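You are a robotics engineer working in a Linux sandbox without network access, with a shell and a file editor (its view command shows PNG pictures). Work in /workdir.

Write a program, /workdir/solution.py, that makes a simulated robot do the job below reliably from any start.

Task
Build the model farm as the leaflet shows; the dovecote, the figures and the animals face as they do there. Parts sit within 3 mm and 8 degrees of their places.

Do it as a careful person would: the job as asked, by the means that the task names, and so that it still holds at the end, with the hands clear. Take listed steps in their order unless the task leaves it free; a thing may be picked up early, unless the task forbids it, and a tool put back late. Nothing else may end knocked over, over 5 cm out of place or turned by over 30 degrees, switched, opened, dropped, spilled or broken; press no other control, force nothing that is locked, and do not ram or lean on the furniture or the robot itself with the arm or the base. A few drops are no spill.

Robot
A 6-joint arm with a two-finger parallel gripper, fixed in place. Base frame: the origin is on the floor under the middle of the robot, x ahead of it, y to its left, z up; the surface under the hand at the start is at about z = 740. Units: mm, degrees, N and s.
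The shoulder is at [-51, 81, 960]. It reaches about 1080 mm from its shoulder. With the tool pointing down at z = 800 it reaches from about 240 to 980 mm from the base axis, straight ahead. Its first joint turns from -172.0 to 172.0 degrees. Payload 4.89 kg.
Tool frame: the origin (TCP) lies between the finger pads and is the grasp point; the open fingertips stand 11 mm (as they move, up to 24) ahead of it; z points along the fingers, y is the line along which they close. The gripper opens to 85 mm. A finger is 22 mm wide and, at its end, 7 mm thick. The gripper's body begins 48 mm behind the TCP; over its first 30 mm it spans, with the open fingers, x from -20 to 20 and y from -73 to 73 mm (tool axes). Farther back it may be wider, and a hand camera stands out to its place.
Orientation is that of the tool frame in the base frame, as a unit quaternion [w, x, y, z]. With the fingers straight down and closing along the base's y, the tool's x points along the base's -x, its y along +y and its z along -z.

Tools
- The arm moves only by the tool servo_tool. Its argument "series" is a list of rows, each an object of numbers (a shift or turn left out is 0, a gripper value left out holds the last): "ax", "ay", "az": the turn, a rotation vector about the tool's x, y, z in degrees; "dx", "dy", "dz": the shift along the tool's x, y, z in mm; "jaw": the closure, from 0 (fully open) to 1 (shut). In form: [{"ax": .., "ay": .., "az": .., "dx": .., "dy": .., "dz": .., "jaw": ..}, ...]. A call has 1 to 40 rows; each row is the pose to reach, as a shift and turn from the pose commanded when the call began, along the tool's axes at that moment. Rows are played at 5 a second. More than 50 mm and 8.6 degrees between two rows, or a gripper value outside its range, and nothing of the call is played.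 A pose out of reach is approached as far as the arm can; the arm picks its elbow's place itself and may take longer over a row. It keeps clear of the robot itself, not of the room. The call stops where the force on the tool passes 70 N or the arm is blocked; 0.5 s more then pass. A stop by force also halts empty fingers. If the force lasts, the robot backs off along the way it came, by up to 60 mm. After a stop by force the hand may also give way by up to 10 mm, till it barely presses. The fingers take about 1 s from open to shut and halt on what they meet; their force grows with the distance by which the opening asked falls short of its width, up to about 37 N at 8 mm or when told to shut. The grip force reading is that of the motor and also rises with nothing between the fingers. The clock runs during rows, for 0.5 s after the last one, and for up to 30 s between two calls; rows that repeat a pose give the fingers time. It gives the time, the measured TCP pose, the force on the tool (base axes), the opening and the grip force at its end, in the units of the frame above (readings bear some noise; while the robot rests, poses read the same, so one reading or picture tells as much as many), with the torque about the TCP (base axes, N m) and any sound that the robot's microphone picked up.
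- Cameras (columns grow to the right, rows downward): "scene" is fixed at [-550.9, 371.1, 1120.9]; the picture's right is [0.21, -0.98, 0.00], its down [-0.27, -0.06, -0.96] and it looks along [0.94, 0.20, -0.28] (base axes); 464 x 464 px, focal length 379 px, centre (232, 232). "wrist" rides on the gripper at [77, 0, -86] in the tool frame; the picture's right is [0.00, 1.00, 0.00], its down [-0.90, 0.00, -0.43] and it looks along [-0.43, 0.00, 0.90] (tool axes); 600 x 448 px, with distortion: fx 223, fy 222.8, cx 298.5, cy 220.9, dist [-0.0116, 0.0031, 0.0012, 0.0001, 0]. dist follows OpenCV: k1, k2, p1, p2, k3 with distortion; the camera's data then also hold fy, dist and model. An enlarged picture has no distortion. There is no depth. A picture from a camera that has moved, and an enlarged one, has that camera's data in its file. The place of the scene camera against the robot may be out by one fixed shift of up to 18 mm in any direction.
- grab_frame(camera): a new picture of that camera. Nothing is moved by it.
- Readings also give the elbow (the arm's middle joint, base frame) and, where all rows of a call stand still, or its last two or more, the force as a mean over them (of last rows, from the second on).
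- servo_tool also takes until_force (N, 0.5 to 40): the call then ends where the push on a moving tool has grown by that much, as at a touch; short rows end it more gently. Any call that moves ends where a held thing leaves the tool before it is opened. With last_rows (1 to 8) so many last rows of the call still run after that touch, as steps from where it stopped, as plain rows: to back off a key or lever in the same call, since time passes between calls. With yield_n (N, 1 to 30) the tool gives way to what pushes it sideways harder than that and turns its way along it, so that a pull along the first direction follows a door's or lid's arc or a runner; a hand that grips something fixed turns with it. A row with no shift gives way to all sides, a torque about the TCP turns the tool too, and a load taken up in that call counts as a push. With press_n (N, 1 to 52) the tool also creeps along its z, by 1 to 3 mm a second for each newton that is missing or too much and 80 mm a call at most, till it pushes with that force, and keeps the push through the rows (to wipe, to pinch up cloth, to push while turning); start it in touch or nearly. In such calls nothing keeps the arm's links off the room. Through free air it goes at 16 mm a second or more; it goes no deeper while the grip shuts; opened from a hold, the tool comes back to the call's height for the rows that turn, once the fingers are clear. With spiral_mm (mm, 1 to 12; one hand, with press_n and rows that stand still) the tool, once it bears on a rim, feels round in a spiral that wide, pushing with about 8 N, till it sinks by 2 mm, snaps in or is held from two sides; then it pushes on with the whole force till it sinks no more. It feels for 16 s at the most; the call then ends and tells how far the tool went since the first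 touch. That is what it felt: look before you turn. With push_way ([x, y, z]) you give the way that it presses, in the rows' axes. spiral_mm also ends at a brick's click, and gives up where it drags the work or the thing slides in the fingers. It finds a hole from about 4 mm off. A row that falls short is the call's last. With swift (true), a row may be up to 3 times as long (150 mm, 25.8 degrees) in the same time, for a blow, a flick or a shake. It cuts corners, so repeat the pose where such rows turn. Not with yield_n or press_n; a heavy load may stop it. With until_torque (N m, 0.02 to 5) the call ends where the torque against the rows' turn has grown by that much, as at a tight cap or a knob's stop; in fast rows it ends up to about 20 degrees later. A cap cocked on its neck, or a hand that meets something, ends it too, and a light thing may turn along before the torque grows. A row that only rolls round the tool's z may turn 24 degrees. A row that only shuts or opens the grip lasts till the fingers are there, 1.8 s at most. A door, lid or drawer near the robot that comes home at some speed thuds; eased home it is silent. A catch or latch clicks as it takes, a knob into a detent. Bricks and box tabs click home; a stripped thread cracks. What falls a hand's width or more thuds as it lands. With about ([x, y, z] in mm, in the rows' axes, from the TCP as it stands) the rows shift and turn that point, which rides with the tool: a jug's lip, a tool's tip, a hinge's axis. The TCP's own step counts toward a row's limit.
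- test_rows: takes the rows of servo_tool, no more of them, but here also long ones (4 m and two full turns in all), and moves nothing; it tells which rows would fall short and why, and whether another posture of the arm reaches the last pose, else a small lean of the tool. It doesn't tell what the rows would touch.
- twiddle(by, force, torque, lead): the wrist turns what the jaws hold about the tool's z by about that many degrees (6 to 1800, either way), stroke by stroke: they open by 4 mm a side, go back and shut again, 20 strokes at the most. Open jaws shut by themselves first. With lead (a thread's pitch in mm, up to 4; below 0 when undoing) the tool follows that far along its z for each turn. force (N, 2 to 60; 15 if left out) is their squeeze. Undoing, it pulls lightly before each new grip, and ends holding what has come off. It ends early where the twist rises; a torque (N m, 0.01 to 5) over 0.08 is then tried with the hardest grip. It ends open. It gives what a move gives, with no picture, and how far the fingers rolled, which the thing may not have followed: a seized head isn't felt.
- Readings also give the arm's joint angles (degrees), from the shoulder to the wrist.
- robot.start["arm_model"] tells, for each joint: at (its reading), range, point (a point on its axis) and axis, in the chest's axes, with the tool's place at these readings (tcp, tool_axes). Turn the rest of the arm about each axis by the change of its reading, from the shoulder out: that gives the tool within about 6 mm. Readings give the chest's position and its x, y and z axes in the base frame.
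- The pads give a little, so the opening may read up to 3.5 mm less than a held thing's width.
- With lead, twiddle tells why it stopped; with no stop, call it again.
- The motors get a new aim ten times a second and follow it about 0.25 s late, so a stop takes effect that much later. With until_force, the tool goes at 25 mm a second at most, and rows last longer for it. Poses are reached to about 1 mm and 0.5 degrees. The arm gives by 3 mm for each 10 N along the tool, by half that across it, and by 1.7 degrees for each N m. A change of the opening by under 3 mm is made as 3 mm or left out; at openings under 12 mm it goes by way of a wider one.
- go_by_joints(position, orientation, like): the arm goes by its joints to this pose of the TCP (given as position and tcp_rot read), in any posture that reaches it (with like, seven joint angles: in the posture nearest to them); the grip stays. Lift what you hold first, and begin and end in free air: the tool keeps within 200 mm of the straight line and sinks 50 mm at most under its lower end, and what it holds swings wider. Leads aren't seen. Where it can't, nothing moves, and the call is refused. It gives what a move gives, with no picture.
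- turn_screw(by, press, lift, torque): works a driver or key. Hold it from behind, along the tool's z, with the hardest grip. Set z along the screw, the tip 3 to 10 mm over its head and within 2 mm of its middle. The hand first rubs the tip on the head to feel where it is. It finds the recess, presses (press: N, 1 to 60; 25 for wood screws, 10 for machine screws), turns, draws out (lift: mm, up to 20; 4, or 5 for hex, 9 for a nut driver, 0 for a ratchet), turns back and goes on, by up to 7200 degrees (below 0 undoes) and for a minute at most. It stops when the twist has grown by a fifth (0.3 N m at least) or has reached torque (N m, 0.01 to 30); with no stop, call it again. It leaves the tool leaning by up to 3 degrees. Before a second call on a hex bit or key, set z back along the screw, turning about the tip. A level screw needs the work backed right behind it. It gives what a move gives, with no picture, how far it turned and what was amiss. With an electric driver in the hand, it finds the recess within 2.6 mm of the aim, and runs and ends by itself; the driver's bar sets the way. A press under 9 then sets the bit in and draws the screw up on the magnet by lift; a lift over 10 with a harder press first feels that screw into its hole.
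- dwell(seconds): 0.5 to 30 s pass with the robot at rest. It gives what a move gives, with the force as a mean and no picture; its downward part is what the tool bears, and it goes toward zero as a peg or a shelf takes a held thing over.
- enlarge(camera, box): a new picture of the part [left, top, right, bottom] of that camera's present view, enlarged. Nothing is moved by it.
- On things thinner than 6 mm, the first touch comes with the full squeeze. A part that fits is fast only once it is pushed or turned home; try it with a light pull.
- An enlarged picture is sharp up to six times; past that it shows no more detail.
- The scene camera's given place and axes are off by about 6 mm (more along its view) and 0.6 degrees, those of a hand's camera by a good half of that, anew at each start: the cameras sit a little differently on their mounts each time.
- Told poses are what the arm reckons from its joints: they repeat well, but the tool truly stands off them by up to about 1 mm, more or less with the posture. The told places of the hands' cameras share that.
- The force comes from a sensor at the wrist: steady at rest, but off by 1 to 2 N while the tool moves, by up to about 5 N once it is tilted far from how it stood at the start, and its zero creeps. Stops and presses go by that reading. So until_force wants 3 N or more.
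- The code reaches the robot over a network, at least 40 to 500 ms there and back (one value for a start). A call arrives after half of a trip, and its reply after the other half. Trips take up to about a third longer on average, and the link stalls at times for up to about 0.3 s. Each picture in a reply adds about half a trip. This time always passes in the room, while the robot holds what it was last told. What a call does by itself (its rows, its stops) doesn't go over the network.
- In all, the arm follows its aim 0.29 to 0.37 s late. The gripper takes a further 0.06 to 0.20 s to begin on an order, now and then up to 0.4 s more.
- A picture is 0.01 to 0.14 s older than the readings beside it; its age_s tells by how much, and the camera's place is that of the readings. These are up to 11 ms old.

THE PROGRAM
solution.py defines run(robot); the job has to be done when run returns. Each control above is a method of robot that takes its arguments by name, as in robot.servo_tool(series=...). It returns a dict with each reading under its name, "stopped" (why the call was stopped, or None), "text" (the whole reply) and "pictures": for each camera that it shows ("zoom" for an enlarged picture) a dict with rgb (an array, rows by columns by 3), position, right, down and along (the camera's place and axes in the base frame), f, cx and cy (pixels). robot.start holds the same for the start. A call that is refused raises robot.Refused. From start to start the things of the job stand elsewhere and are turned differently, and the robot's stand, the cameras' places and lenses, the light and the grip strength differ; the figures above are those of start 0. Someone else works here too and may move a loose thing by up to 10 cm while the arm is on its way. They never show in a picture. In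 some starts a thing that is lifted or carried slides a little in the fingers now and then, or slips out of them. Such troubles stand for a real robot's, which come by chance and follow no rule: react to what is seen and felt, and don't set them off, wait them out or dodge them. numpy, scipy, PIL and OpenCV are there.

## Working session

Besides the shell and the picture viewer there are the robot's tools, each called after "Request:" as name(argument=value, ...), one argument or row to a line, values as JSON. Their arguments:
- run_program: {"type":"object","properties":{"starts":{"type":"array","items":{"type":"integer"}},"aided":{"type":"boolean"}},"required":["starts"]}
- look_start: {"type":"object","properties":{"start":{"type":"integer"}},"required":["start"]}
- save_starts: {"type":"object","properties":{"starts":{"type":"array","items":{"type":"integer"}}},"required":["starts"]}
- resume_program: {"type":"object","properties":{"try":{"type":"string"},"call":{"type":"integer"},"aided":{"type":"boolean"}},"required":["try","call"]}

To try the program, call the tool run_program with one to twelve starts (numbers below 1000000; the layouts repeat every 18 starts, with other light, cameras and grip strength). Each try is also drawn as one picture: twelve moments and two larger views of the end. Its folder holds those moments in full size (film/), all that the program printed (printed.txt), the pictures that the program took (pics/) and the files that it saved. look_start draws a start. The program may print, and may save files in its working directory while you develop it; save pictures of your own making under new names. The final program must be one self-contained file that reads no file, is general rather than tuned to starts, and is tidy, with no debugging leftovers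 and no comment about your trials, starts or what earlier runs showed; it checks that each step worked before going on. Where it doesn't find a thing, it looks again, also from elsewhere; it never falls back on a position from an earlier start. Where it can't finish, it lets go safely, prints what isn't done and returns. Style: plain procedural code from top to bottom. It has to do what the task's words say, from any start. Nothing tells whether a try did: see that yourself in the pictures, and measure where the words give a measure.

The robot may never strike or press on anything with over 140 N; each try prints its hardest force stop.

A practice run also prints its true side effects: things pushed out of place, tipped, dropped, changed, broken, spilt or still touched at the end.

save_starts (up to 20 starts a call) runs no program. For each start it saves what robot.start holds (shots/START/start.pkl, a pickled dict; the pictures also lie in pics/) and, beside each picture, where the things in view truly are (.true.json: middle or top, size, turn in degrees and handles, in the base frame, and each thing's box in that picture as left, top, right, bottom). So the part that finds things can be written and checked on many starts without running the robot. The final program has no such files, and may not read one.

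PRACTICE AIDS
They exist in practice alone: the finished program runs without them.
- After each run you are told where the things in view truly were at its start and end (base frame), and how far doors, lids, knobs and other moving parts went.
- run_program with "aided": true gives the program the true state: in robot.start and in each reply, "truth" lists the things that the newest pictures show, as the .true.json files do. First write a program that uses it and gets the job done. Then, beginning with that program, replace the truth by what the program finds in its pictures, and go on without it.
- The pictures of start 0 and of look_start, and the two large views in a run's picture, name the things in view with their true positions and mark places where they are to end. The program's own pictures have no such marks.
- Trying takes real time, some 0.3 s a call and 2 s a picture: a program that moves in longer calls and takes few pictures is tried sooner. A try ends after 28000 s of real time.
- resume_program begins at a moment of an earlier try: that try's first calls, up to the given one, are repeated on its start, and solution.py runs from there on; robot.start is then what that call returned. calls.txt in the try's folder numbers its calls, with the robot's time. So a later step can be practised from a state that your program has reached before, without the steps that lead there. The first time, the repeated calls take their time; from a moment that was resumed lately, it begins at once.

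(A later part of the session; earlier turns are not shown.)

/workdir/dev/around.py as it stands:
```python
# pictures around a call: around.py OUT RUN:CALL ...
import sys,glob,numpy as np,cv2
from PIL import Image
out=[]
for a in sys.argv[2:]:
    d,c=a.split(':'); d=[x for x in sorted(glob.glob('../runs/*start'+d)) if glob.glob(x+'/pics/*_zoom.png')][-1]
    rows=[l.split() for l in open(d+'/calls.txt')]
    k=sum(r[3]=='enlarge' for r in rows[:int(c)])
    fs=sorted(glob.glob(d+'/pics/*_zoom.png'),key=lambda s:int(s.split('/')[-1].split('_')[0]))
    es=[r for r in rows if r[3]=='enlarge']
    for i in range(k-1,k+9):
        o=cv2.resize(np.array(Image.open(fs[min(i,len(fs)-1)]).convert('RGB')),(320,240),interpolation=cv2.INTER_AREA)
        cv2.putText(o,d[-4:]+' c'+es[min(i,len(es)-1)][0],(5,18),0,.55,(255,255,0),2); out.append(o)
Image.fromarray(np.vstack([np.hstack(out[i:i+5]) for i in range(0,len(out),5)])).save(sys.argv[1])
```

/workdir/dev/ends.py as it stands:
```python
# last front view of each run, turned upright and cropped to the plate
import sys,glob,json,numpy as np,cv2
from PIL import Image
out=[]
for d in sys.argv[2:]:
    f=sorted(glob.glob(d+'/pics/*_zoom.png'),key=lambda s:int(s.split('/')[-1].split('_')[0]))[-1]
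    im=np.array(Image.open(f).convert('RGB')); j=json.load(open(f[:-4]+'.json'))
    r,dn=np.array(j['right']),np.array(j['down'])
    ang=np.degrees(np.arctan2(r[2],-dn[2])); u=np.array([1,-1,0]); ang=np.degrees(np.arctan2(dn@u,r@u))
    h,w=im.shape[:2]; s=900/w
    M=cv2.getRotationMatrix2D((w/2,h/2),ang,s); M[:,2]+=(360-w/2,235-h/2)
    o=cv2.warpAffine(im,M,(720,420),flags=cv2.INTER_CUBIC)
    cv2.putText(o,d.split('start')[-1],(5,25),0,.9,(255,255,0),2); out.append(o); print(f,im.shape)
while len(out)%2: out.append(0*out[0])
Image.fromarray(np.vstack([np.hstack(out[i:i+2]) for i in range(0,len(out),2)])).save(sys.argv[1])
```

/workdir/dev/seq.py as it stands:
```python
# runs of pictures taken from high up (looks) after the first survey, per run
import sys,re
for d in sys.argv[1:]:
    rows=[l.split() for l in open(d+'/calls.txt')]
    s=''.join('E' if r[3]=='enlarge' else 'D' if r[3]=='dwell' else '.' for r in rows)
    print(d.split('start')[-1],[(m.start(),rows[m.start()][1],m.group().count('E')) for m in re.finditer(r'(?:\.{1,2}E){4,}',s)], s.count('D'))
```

View /workdir/dev/m2.png

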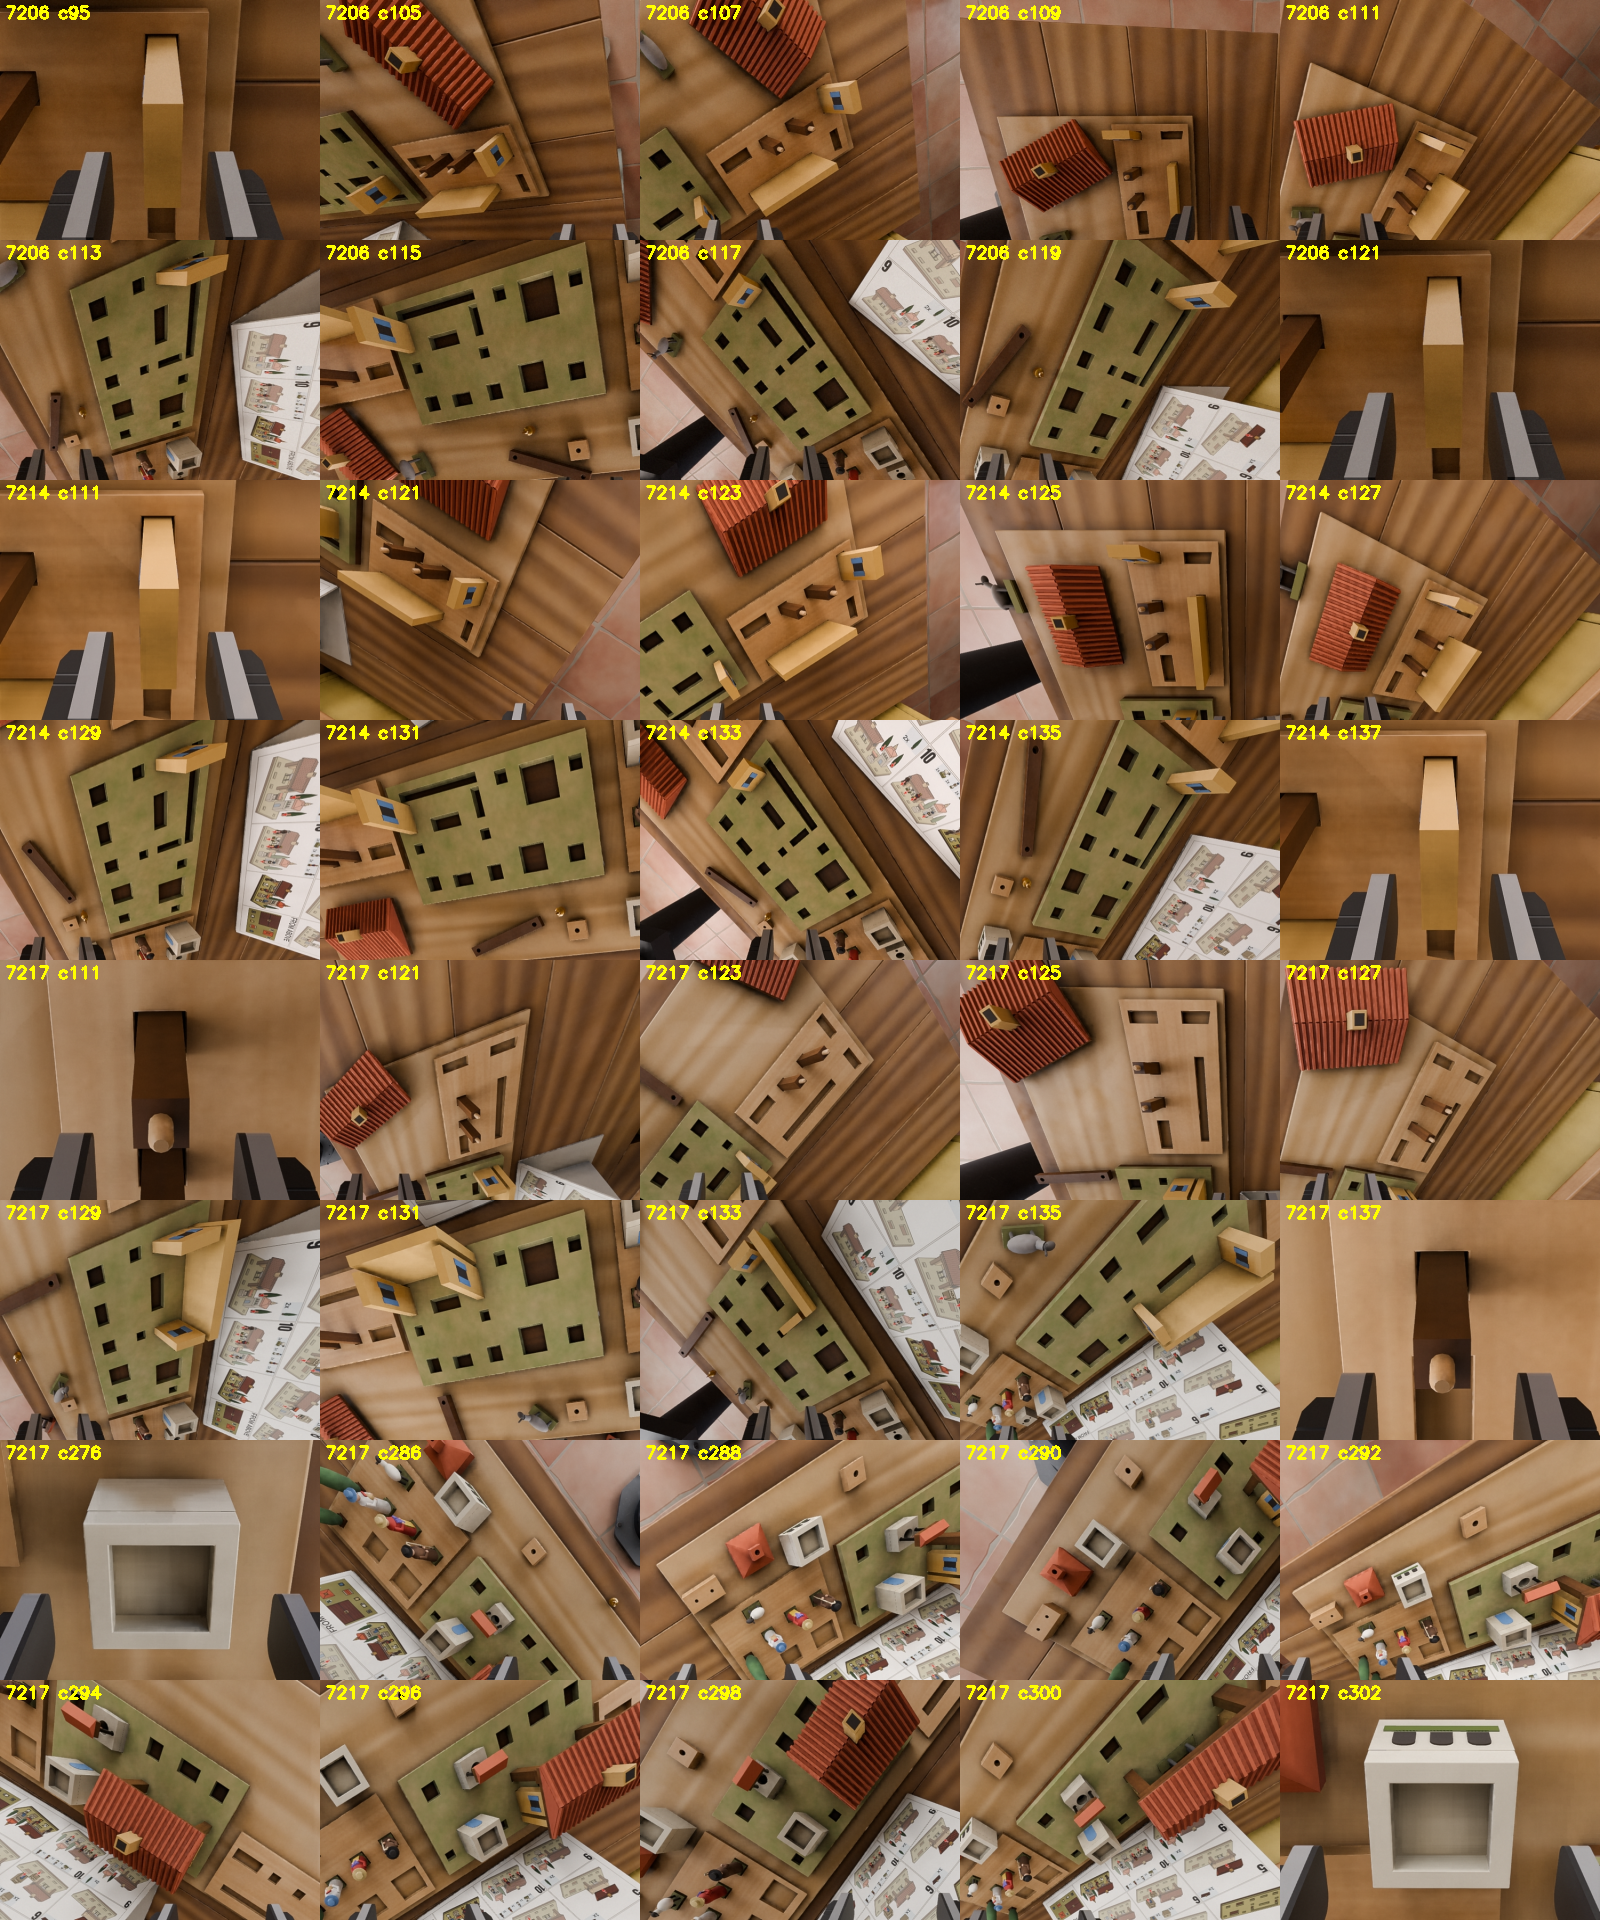

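View /workdir/dev/m3.png

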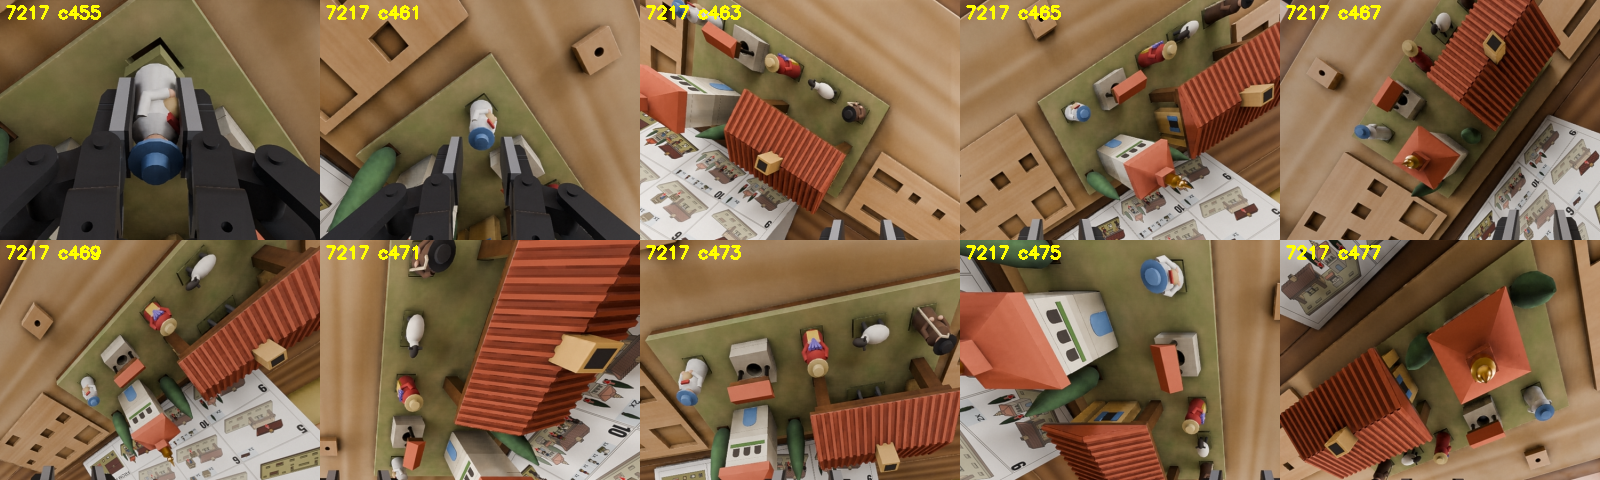

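Request:
run_program(
  starts=[7202,7204,7208,7211,7213,7216],
)

```text
start 7202: the program ran to its end; ended at 1179 s after 532 calls; force stops 0; side effects: none; picture: runs/045_start7202/film.png
truly, at the start (base frame, mm): long barn wall middle [424.0, 615.0, 789.0], turned -45.0 degrees; short barn wall middle [327.0, 546.0, 789.0], turned 63.0 degrees; short barn wall middle [290.0, 644.0, 789.0], turned -45.0 degrees; barn post middle [339.0, 601.0, 788.0], turned -45.0 degrees; barn post middle [375.0, 566.0, 788.0], turned -45.0 degrees; clay donkey middle [415.0, 525.0, 780.0], turned -45.0 degrees; barn beam middle [381.0, 239.0, 756.0], turned -30.0 degrees; barn roof middle [262.0, 495.0, 779.0], turned -45.0 degrees; dovecote foot middle [764.0, 255.0, 782.0], turned -45.0 degrees; dovecote loft middle [597.0, 117.0, 777.0], turned -45.0 degrees; dovecote roof middle [654.0, 53.0, 775.0], turned -45.0 degrees; brass finial middle [510.0, 212.0, 773.0], turned 131.0 degrees; model cypress middle [884.0, 156.0, 807.0], turned -45.0 degrees; model cypress middle [834.0, 106.0, 807.0], turned -45.0 degrees; model well middle [820.0, 198.0, 768.0], turned -45.0 degrees; well canopy middle [748.0, 32.0, 764.0], turned 33.0 degrees
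truly, at the end (base frame, mm): long barn wall middle [559.0, 467.0, 799.0], turned -45.0 degrees; short barn wall middle [578.0, 403.0, 799.0], turned -45.0 degrees; short barn wall middle [494.0, 487.0, 799.0], turned -45.0 degrees; barn post middle [465.0, 457.0, 798.0], turned -135.0 degrees; barn post middle [548.0, 373.0, 798.0], turned -135.0 degrees; clay donkey middle [529.0, 433.0, 790.0], turned -45.0 degrees; barn beam middle [507.0, 416.0, 831.0], turned 135.0 degrees; barn roof middle [533.0, 442.0, 857.0], turned 135.0 degrees; dovecote foot middle [650.0, 339.0, 792.0], turned -45.0 degrees; dovecote loft middle [650.0, 340.0, 839.0], turned -45.0 degrees; dovecote roof middle [649.0, 339.0, 879.0], turned -45.0 degrees; brass finial middle [650.0, 339.0, 912.0], turned 34.0 degrees; model cypress middle [625.0, 389.0, 817.0], turned 46.0 degrees; model cypress middle [694.0, 309.0, 817.0], turned -135.0 degrees; model well middle [563.0, 295.0, 778.0], turned -45.0 degrees; well canopy middle [563.0, 294.0, 808.0], turned -45.0 degrees
The farm is built.

start 7204: the program ran to its end; ended at 1555 s after 706 calls; force stops 0; side effects: none; picture: runs/045_start7204/film.png
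truly, at the start (base frame, mm): long barn wall middle [354.0, 686.0, 789.0], turned -45.0 degrees; short barn wall middle [223.0, 841.0, 746.0], turned 135.0 degrees; short barn wall middle [113.0, 723.0, 746.0], turned 81.0 degrees; barn post middle [269.0, 672.0, 788.0], turned -45.0 degrees; barn post middle [304.0, 636.0, 788.0], turned -45.0 degrees; clay donkey middle [345.0, 596.0, 780.0], turned -45.0 degrees; barn beam middle [293.0, 349.0, 758.0], turned 113.0 degrees; barn roof middle [220.0, 563.0, 779.0], turned -78.0 degrees; dovecote foot middle [693.0, 325.0, 782.0], turned -45.0 degrees; dovecote loft middle [527.0, 187.0, 777.0], turned -45.0 degrees; dovecote roof middle [583.0, 124.0, 775.0], turned -45.0 degrees; brass finial middle [414.0, 349.0, 773.0], turned 14.0 degrees; model cypress middle [813.0, 226.0, 807.0], turned -45.0 degrees; model cypress middle [764.0, 177.0, 807.0], turned -45.0 degrees; model well middle [750.0, 269.0, 768.0], turned -45.0 degrees; well canopy middle [657.0, 17.0, 759.0], turned -83.0 degrees
truly, at the end (base frame, mm): long barn wall middle [489.0, 537.0, 799.0], turned -45.0 degrees; short barn wall middle [508.0, 473.0, 799.0], turned -45.0 degrees; short barn wall middle [425.0, 557.0, 799.0], turned 135.0 degrees; barn post middle [395.0, 527.0, 798.0], turned 45.0 degrees; barn post middle [479.0, 443.0, 798.0], turned -135.0 degrees; clay donkey middle [459.0, 503.0, 790.0], turned -45.0 degrees; barn beam middle [436.0, 486.0, 831.0], turned -45.0 degrees; barn roof middle [464.0, 513.0, 857.0], turned 135.0 degrees; dovecote foot middle [581.0, 410.0, 792.0], turned -45.0 degrees; dovecote loft middle [581.0, 410.0, 839.0], turned -45.0 degrees; dovecote roof middle [582.0, 409.0, 879.0], turned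 -135.0 degrees; brass finial middle [582.0, 409.0, 912.0], turned 126.0 degrees; model cypress middle [556.0, 460.0, 817.0], turned -46.0 degrees; model cypress middle [625.0, 381.0, 817.0], turned 45.0 degrees; model well middle [494.0, 366.0, 778.0], turned -45.0 degrees; well canopy middle [493.0, 365.0, 808.0], turned 135.0 degrees
The farm is built.

start 7208: the program ran to its end; ended at 980 s after 427 calls; force stops 0; side effects: none; picture: runs/045_start7208/film.png
truly, at the start (base frame, mm): long barn wall middle [459.0, 721.0, 789.0], turned -45.0 degrees; short barn wall middle [261.0, 733.0, 789.0], turned -175.0 degrees; short barn wall middle [278.0, 834.0, 746.0], turned 106.0 degrees; barn post middle [375.0, 707.0, 788.0], turned -45.0 degrees; barn post middle [410.0, 672.0, 788.0], turned -45.0 degrees; clay donkey middle [451.0, 631.0, 780.0], turned -45.0 degrees; barn beam middle [456.0, 378.0, 758.0], turned -32.0 degrees; barn roof middle [327.0, 580.0, 779.0], turned -40.0 degrees; dovecote foot middle [799.0, 361.0, 782.0], turned -45.0 degrees; dovecote loft middle [633.0, 223.0, 777.0], turned -45.0 degrees; dovecote roof middle [689.0, 159.0, 775.0], turned -45.0 degrees; brass finial middle [590.0, 190.0, 773.0], turned 42.0 degrees; model cypress middle [919.0, 262.0, 807.0], turned -45.0 degrees; model cypress middle [870.0, 212.0, 807.0], turned -45.0 degrees; model well middle [856.0, 304.0, 768.0], turned -45.0 degrees; well canopy middle [551.0, 221.0, 759.0], turned -98.0 degrees
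truly, at the end (base frame, mm): short barn wall middle [530.0, 592.0, 799.0], turned -45.0 degrees; short barn wall middle [614.0, 509.0, 799.0], turned -45.0 degrees; barn post middle [500.0, 563.0, 798.0], turned 45.0 degrees; barn post middle [584.0, 479.0, 798.0], turned -135.0 degrees; clay donkey middle [563.0, 540.0, 790.0], turned -45.0 degrees; barn beam middle [543.0, 521.0, 831.0], turned -45.0 degrees; barn roof middle [569.0, 548.0, 857.0], turned 135.0 degrees; dovecote foot middle [685.0, 446.0, 792.0], turned -45.0 degrees; dovecote loft middle [686.0, 446.0, 839.0], turned -45.0 degrees; dovecote roof middle [685.0, 446.0, 879.0], turned -45.0 degrees; brass finial middle [686.0, 446.0, 912.0], turned 165.0 degrees; model cypress middle [730.0, 416.0, 817.0], turned 45.0 degrees; model cypress middle [660.0, 495.0, 817.0], turned -135.0 degrees; model well middle [599.0, 401.0, 778.0], turned -44.0 degrees; well canopy middle [599.0, 401.0, 808.0], turned 138.0 degrees; clay shepherd middle [466.0, 519.0, 796.0], turned -45.0 degrees
The farm is built.

start 7211: the program ran to its end; ended at 916 s after 406 calls; force stops 0; side effects: none; picture: runs/045_start7211/film.png
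truly, at the start (base frame, mm): long barn wall middle [389.0, 721.0, 789.0], turned -45.0 degrees; short barn wall middle [279.0, 643.0, 789.0], turned -46.0 degrees; short barn wall middle [103.0, 717.0, 746.0], turned -49.0 degrees; barn post middle [304.0, 707.0, 788.0], turned -45.0 degrees; barn post middle [339.0, 672.0, 788.0], turned -45.0 degrees; clay donkey middle [333.0, 425.0, 780.0], turned 12.0 degrees; barn beam middle [274.0, 481.0, 758.0], turned 42.0 degrees; barn roof middle [197.0, 568.0, 779.0], turned 117.0 degrees; dovecote foot middle [728.0, 361.0, 782.0], turned -45.0 degrees; dovecote loft middle [562.0, 223.0, 777.0], turned -45.0 degrees; dovecote roof middle [619.0, 159.0, 775.0], turned -45.0 degrees; brass finial middle [397.0, 368.0, 773.0], turned 52.0 degrees; model cypress middle [849.0, 262.0, 807.0], turned -45.0 degrees; model cypress middle [799.0, 212.0, 807.0], turned -45.0 degrees; model well middle [785.0, 304.0, 768.0], turned -45.0 degrees; well canopy middle [706.0, -2.0, 763.0], turned 38.0 degrees
truly, at the end (base frame, mm): long barn wall middle [523.0, 573.0, 799.0], turned -45.0 degrees; short barn wall middle [459.0, 593.0, 799.0], turned -45.0 degrees; short barn wall middle [543.0, 508.0, 799.0], turned -45.0 degrees; barn post middle [430.0, 562.0, 798.0], turned -135.0 degrees; barn post middle [514.0, 479.0, 798.0], turned -45.0 degrees; clay donkey middle [493.0, 540.0, 790.0], turned -45.0 degrees; barn beam middle [472.0, 520.0, 831.0], turned 135.0 degrees; barn roof middle [498.0, 547.0, 857.0], turned 135.0 degrees; dovecote foot middle [615.0, 445.0, 792.0], turned -45.0 degrees; dovecote loft middle [615.0, 445.0, 839.0], turned -45.0 degrees; dovecote roof middle [615.0, 445.0, 879.0], turned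 -135.0 degrees; brass finial middle [615.0, 445.0, 912.0], turned -168.0 degrees; model cypress middle [590.0, 495.0, 817.0], turned -135.0 degrees; model cypress middle [659.0, 416.0, 817.0], turned -134.0 degrees; model well middle [528.0, 401.0, 778.0], turned -45.0 degrees; well canopy middle [527.0, 401.0, 808.0], turned -45.0 degrees
The farm is built.

start 7213: the program ran to its end; ended at 1001 s after 404 calls; force stops 0; side effects: none; picture: runs/045_start7213/film.png
truly, at the start (base frame, mm): long barn wall middle [389.0, 721.0, 789.0], turned -45.0 degrees; short barn wall middle [252.0, 655.0, 789.0], turned -45.0 degrees; short barn wall middle [173.0, 711.0, 789.0], turned -96.0 degrees; barn post middle [304.0, 707.0, 788.0], turned -45.0 degrees; barn post middle [339.0, 672.0, 788.0], turned -45.0 degrees; clay donkey middle [318.0, 520.0, 780.0], turned 43.0 degrees; barn beam middle [416.0, 320.0, 758.0], turned 128.0 degrees; barn roof middle [187.0, 564.0, 779.0], turned -50.0 degrees; dovecote foot middle [728.0, 361.0, 782.0], turned -45.0 degrees; dovecote loft middle [562.0, 223.0, 777.0], turned -45.0 degrees; dovecote roof middle [619.0, 159.0, 775.0], turned -45.0 degrees; brass finial middle [279.0, 438.0, 773.0], turned -121.0 degrees; model cypress middle [849.0, 262.0, 807.0], turned -45.0 degrees; model cypress middle [799.0, 212.0, 807.0], turned -45.0 degrees; model well middle [785.0, 304.0, 768.0], turned -45.0 degrees; well canopy middle [676.0, 45.0, 758.0], turned -101.0 degrees
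truly, at the end (base frame, mm): long barn wall middle [524.0, 573.0, 799.0], turned -45.0 degrees; short barn wall middle [459.0, 592.0, 799.0], turned -45.0 degrees; short barn wall middle [543.0, 509.0, 799.0], turned 135.0 degrees; barn post middle [513.0, 479.0, 798.0], turned -45.0 degrees; barn post middle [429.0, 563.0, 798.0], turned -135.0 degrees; clay donkey middle [493.0, 540.0, 790.0], turned -45.0 degrees; barn beam middle [472.0, 521.0, 831.0], turned -45.0 degrees; barn roof middle [499.0, 548.0, 857.0], turned -45.0 degrees; dovecote foot middle [615.0, 445.0, 792.0], turned -45.0 degrees; dovecote loft middle [615.0, 445.0, 839.0], turned -45.0 degrees; dovecote roof middle [616.0, 446.0, 879.0], turned -45.0 degrees; brass finial middle [615.0, 446.0, 912.0], turned 1.0 degrees; model cypress middle [659.0, 415.0, 817.0], turned 45.0 degrees; model cypress middle [589.0, 495.0, 817.0], turned -135.0 degrees; model well middle [528.0, 401.0, 778.0], turned -45.0 degrees; well canopy middle [528.0, 401.0, 808.0], turned 135.0 degrees
The farm is built.

start 7216: the program ran to its end; ended at 1085 s after 464 calls; force stops 0; side effects: none; picture: runs/045_start7216/film.png
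truly, at the start (base frame, mm): long barn wall middle [283.0, 615.0, 789.0], turned -45.0 degrees; short barn wall middle [202.0, 697.0, 789.0], turned -45.0 degrees; short barn wall middle [78.0, 613.0, 789.0], turned -125.0 degrees; barn post middle [198.0, 601.0, 788.0], turned -45.0 degrees; barn post middle [233.0, 566.0, 788.0], turned -45.0 degrees; clay donkey middle [274.0, 525.0, 780.0], turned -45.0 degrees; barn beam middle [166.0, 281.0, 746.0], turned 137.0 degrees; barn roof middle [179.0, 468.0, 779.0], turned -148.0 degrees; dovecote foot middle [622.0, 255.0, 782.0], turned -45.0 degrees; dovecote loft middle [456.0, 117.0, 777.0], turned -45.0 degrees; dovecote roof middle [513.0, 53.0, 775.0], turned -45.0 degrees; brass finial middle [361.0, 232.0, 773.0], turned 150.0 degrees; model cypress middle [742.0, 156.0, 807.0], turned -45.0 degrees; model cypress middle [693.0, 106.0, 807.0], turned -45.0 degrees; model well middle [679.0, 198.0, 768.0], turned -45.0 degrees; well canopy middle [562.0, -77.0, 763.0], turned -19.0 degrees
truly, at the end (base frame, mm): long barn wall middle [417.0, 467.0, 799.0], turned -45.0 degrees; short barn wall middle [436.0, 403.0, 799.0], turned -45.0 degrees; short barn wall middle [354.0, 487.0, 799.0], turned 135.0 degrees; barn post middle [324.0, 456.0, 798.0], turned 45.0 degrees; barn post middle [407.0, 373.0, 798.0], turned -135.0 degrees; clay donkey middle [388.0, 433.0, 790.0], turned -45.0 degrees; barn beam middle [364.0, 415.0, 831.0], turned 135.0 degrees; barn roof middle [392.0, 441.0, 857.0], turned 135.0 degrees; dovecote foot middle [509.0, 339.0, 792.0], turned -45.0 degrees; dovecote loft middle [508.0, 339.0, 839.0], turned -45.0 degrees; dovecote roof middle [508.0, 339.0, 879.0],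 turned -45.0 degrees; brass finial middle [509.0, 340.0, 912.0], turned 41.0 degrees; model cypress middle [553.0, 309.0, 817.0], turned 45.0 degrees; model cypress middle [484.0, 388.0, 817.0], turned -135.0 degrees; model well middle [422.0, 295.0, 778.0], turned -45.0 degrees; well canopy middle [422.0, 296.0, 808.0], turned 135.0 degrees
The farm is built.
```

```bash
cd /workdir/dev; python ends.py m1.png ../runs/045_*; python seq.py ../runs/045_*
```

```text
../runs/045_start7202/pics/587_zoom.png (447, 600, 3)
../runs/045_start7204/pics/765_zoom.png (447, 600, 3)
../runs/045_start7208/pics/477_zoom.png (447, 600, 3)
../runs/045_start7211/pics/454_zoom.png (447, 600, 3)
../runs/045_start7213/pics/454_zoom.png (447, 600, 3)
../runs/045_start7216/pics/514_zoom.png (447, 600, 3)
7202 [(4, '13.2', 84), (452, '1006.5', 5), (473, '1060.2', 11), (521, '1163.6', 5)] 0
7204 [(4, '11.2', 47), (108, '222.0', 7), (261, '565.7', 9), (594, '1320.2', 9), (670, '1490.2', 7), (695, '1540.5', 5)] 0
7208 [(4, '12.1', 38), (406, '945.1', 10)] 0
7211 [(4, '11.2', 34), (395, '901.1', 5)] 0
7213 [(4, '13.0', 43), (393, '983.8', 5)] 0
7216 [(4, '12.3', 42), (127, '279.1', 9), (216, '483.3', 7), (453, '1069.9', 5)] 0
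```

View /workdir/dev/m1.png

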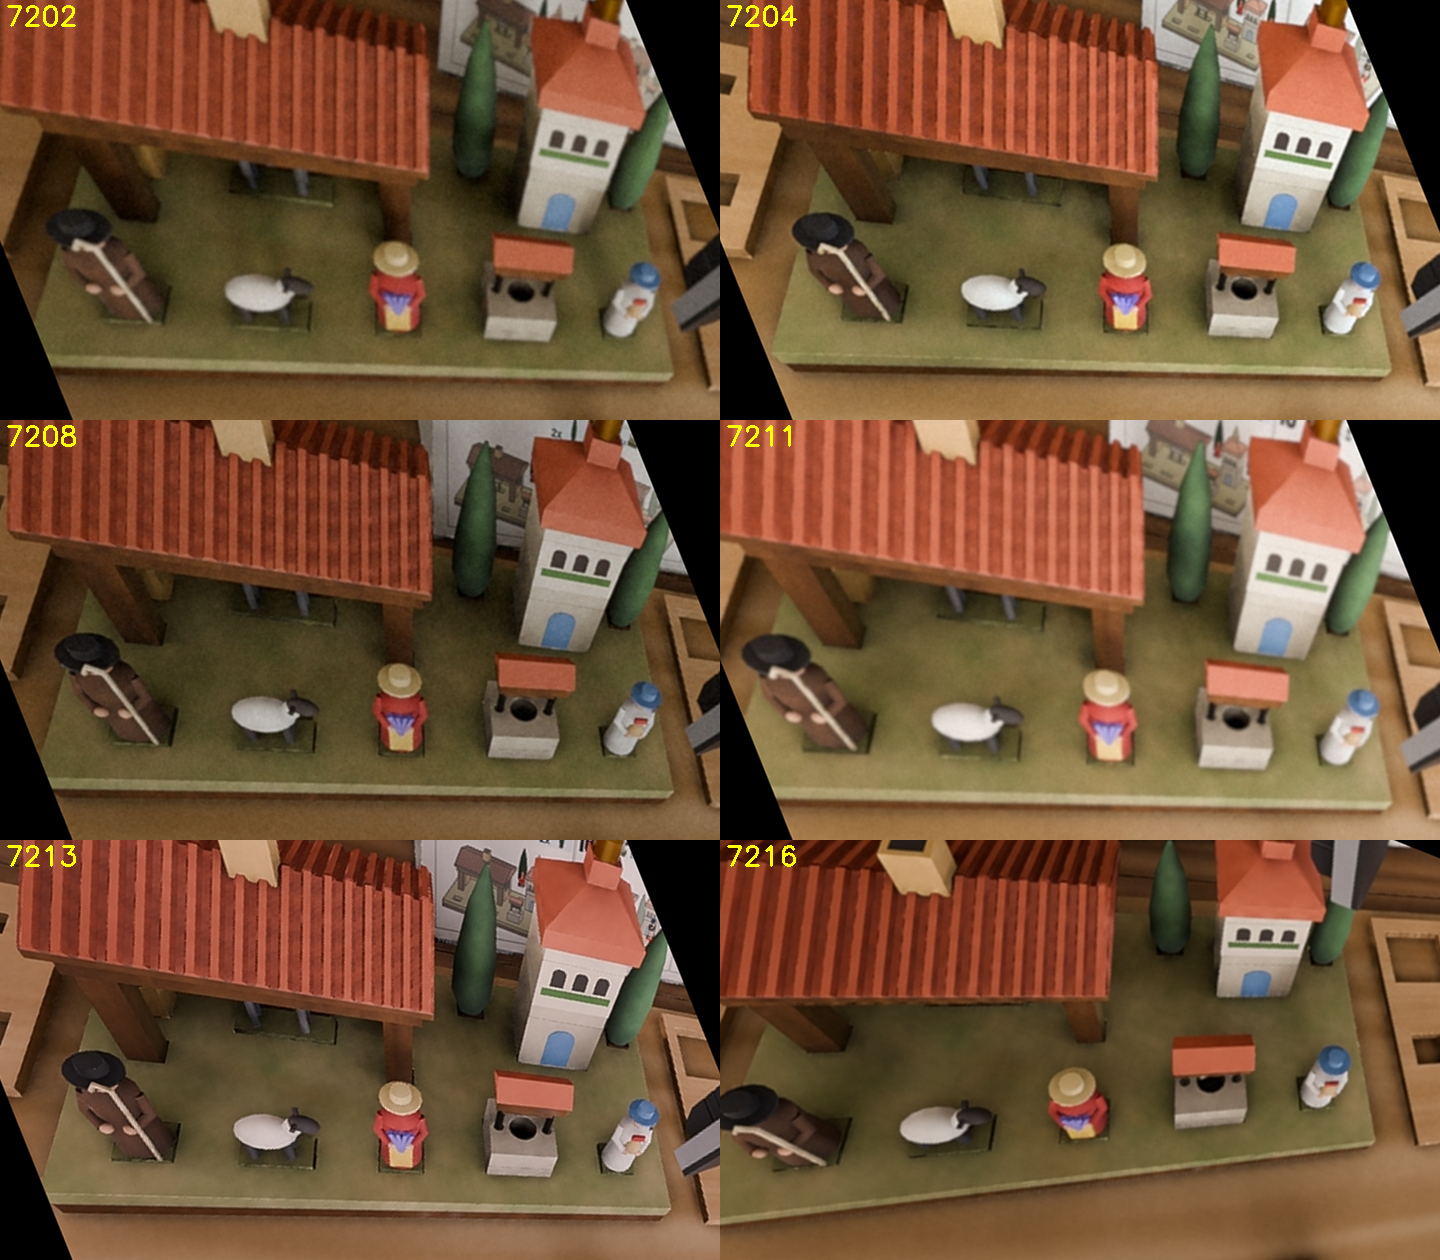

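```bash
cd /workdir/dev; python around.py m2.png 7204:261 7204:594 7216:127 7204:108; python around.py m3.png 7202:440 7202:473 7202:495 7208:406
```

```text
(no output)
```

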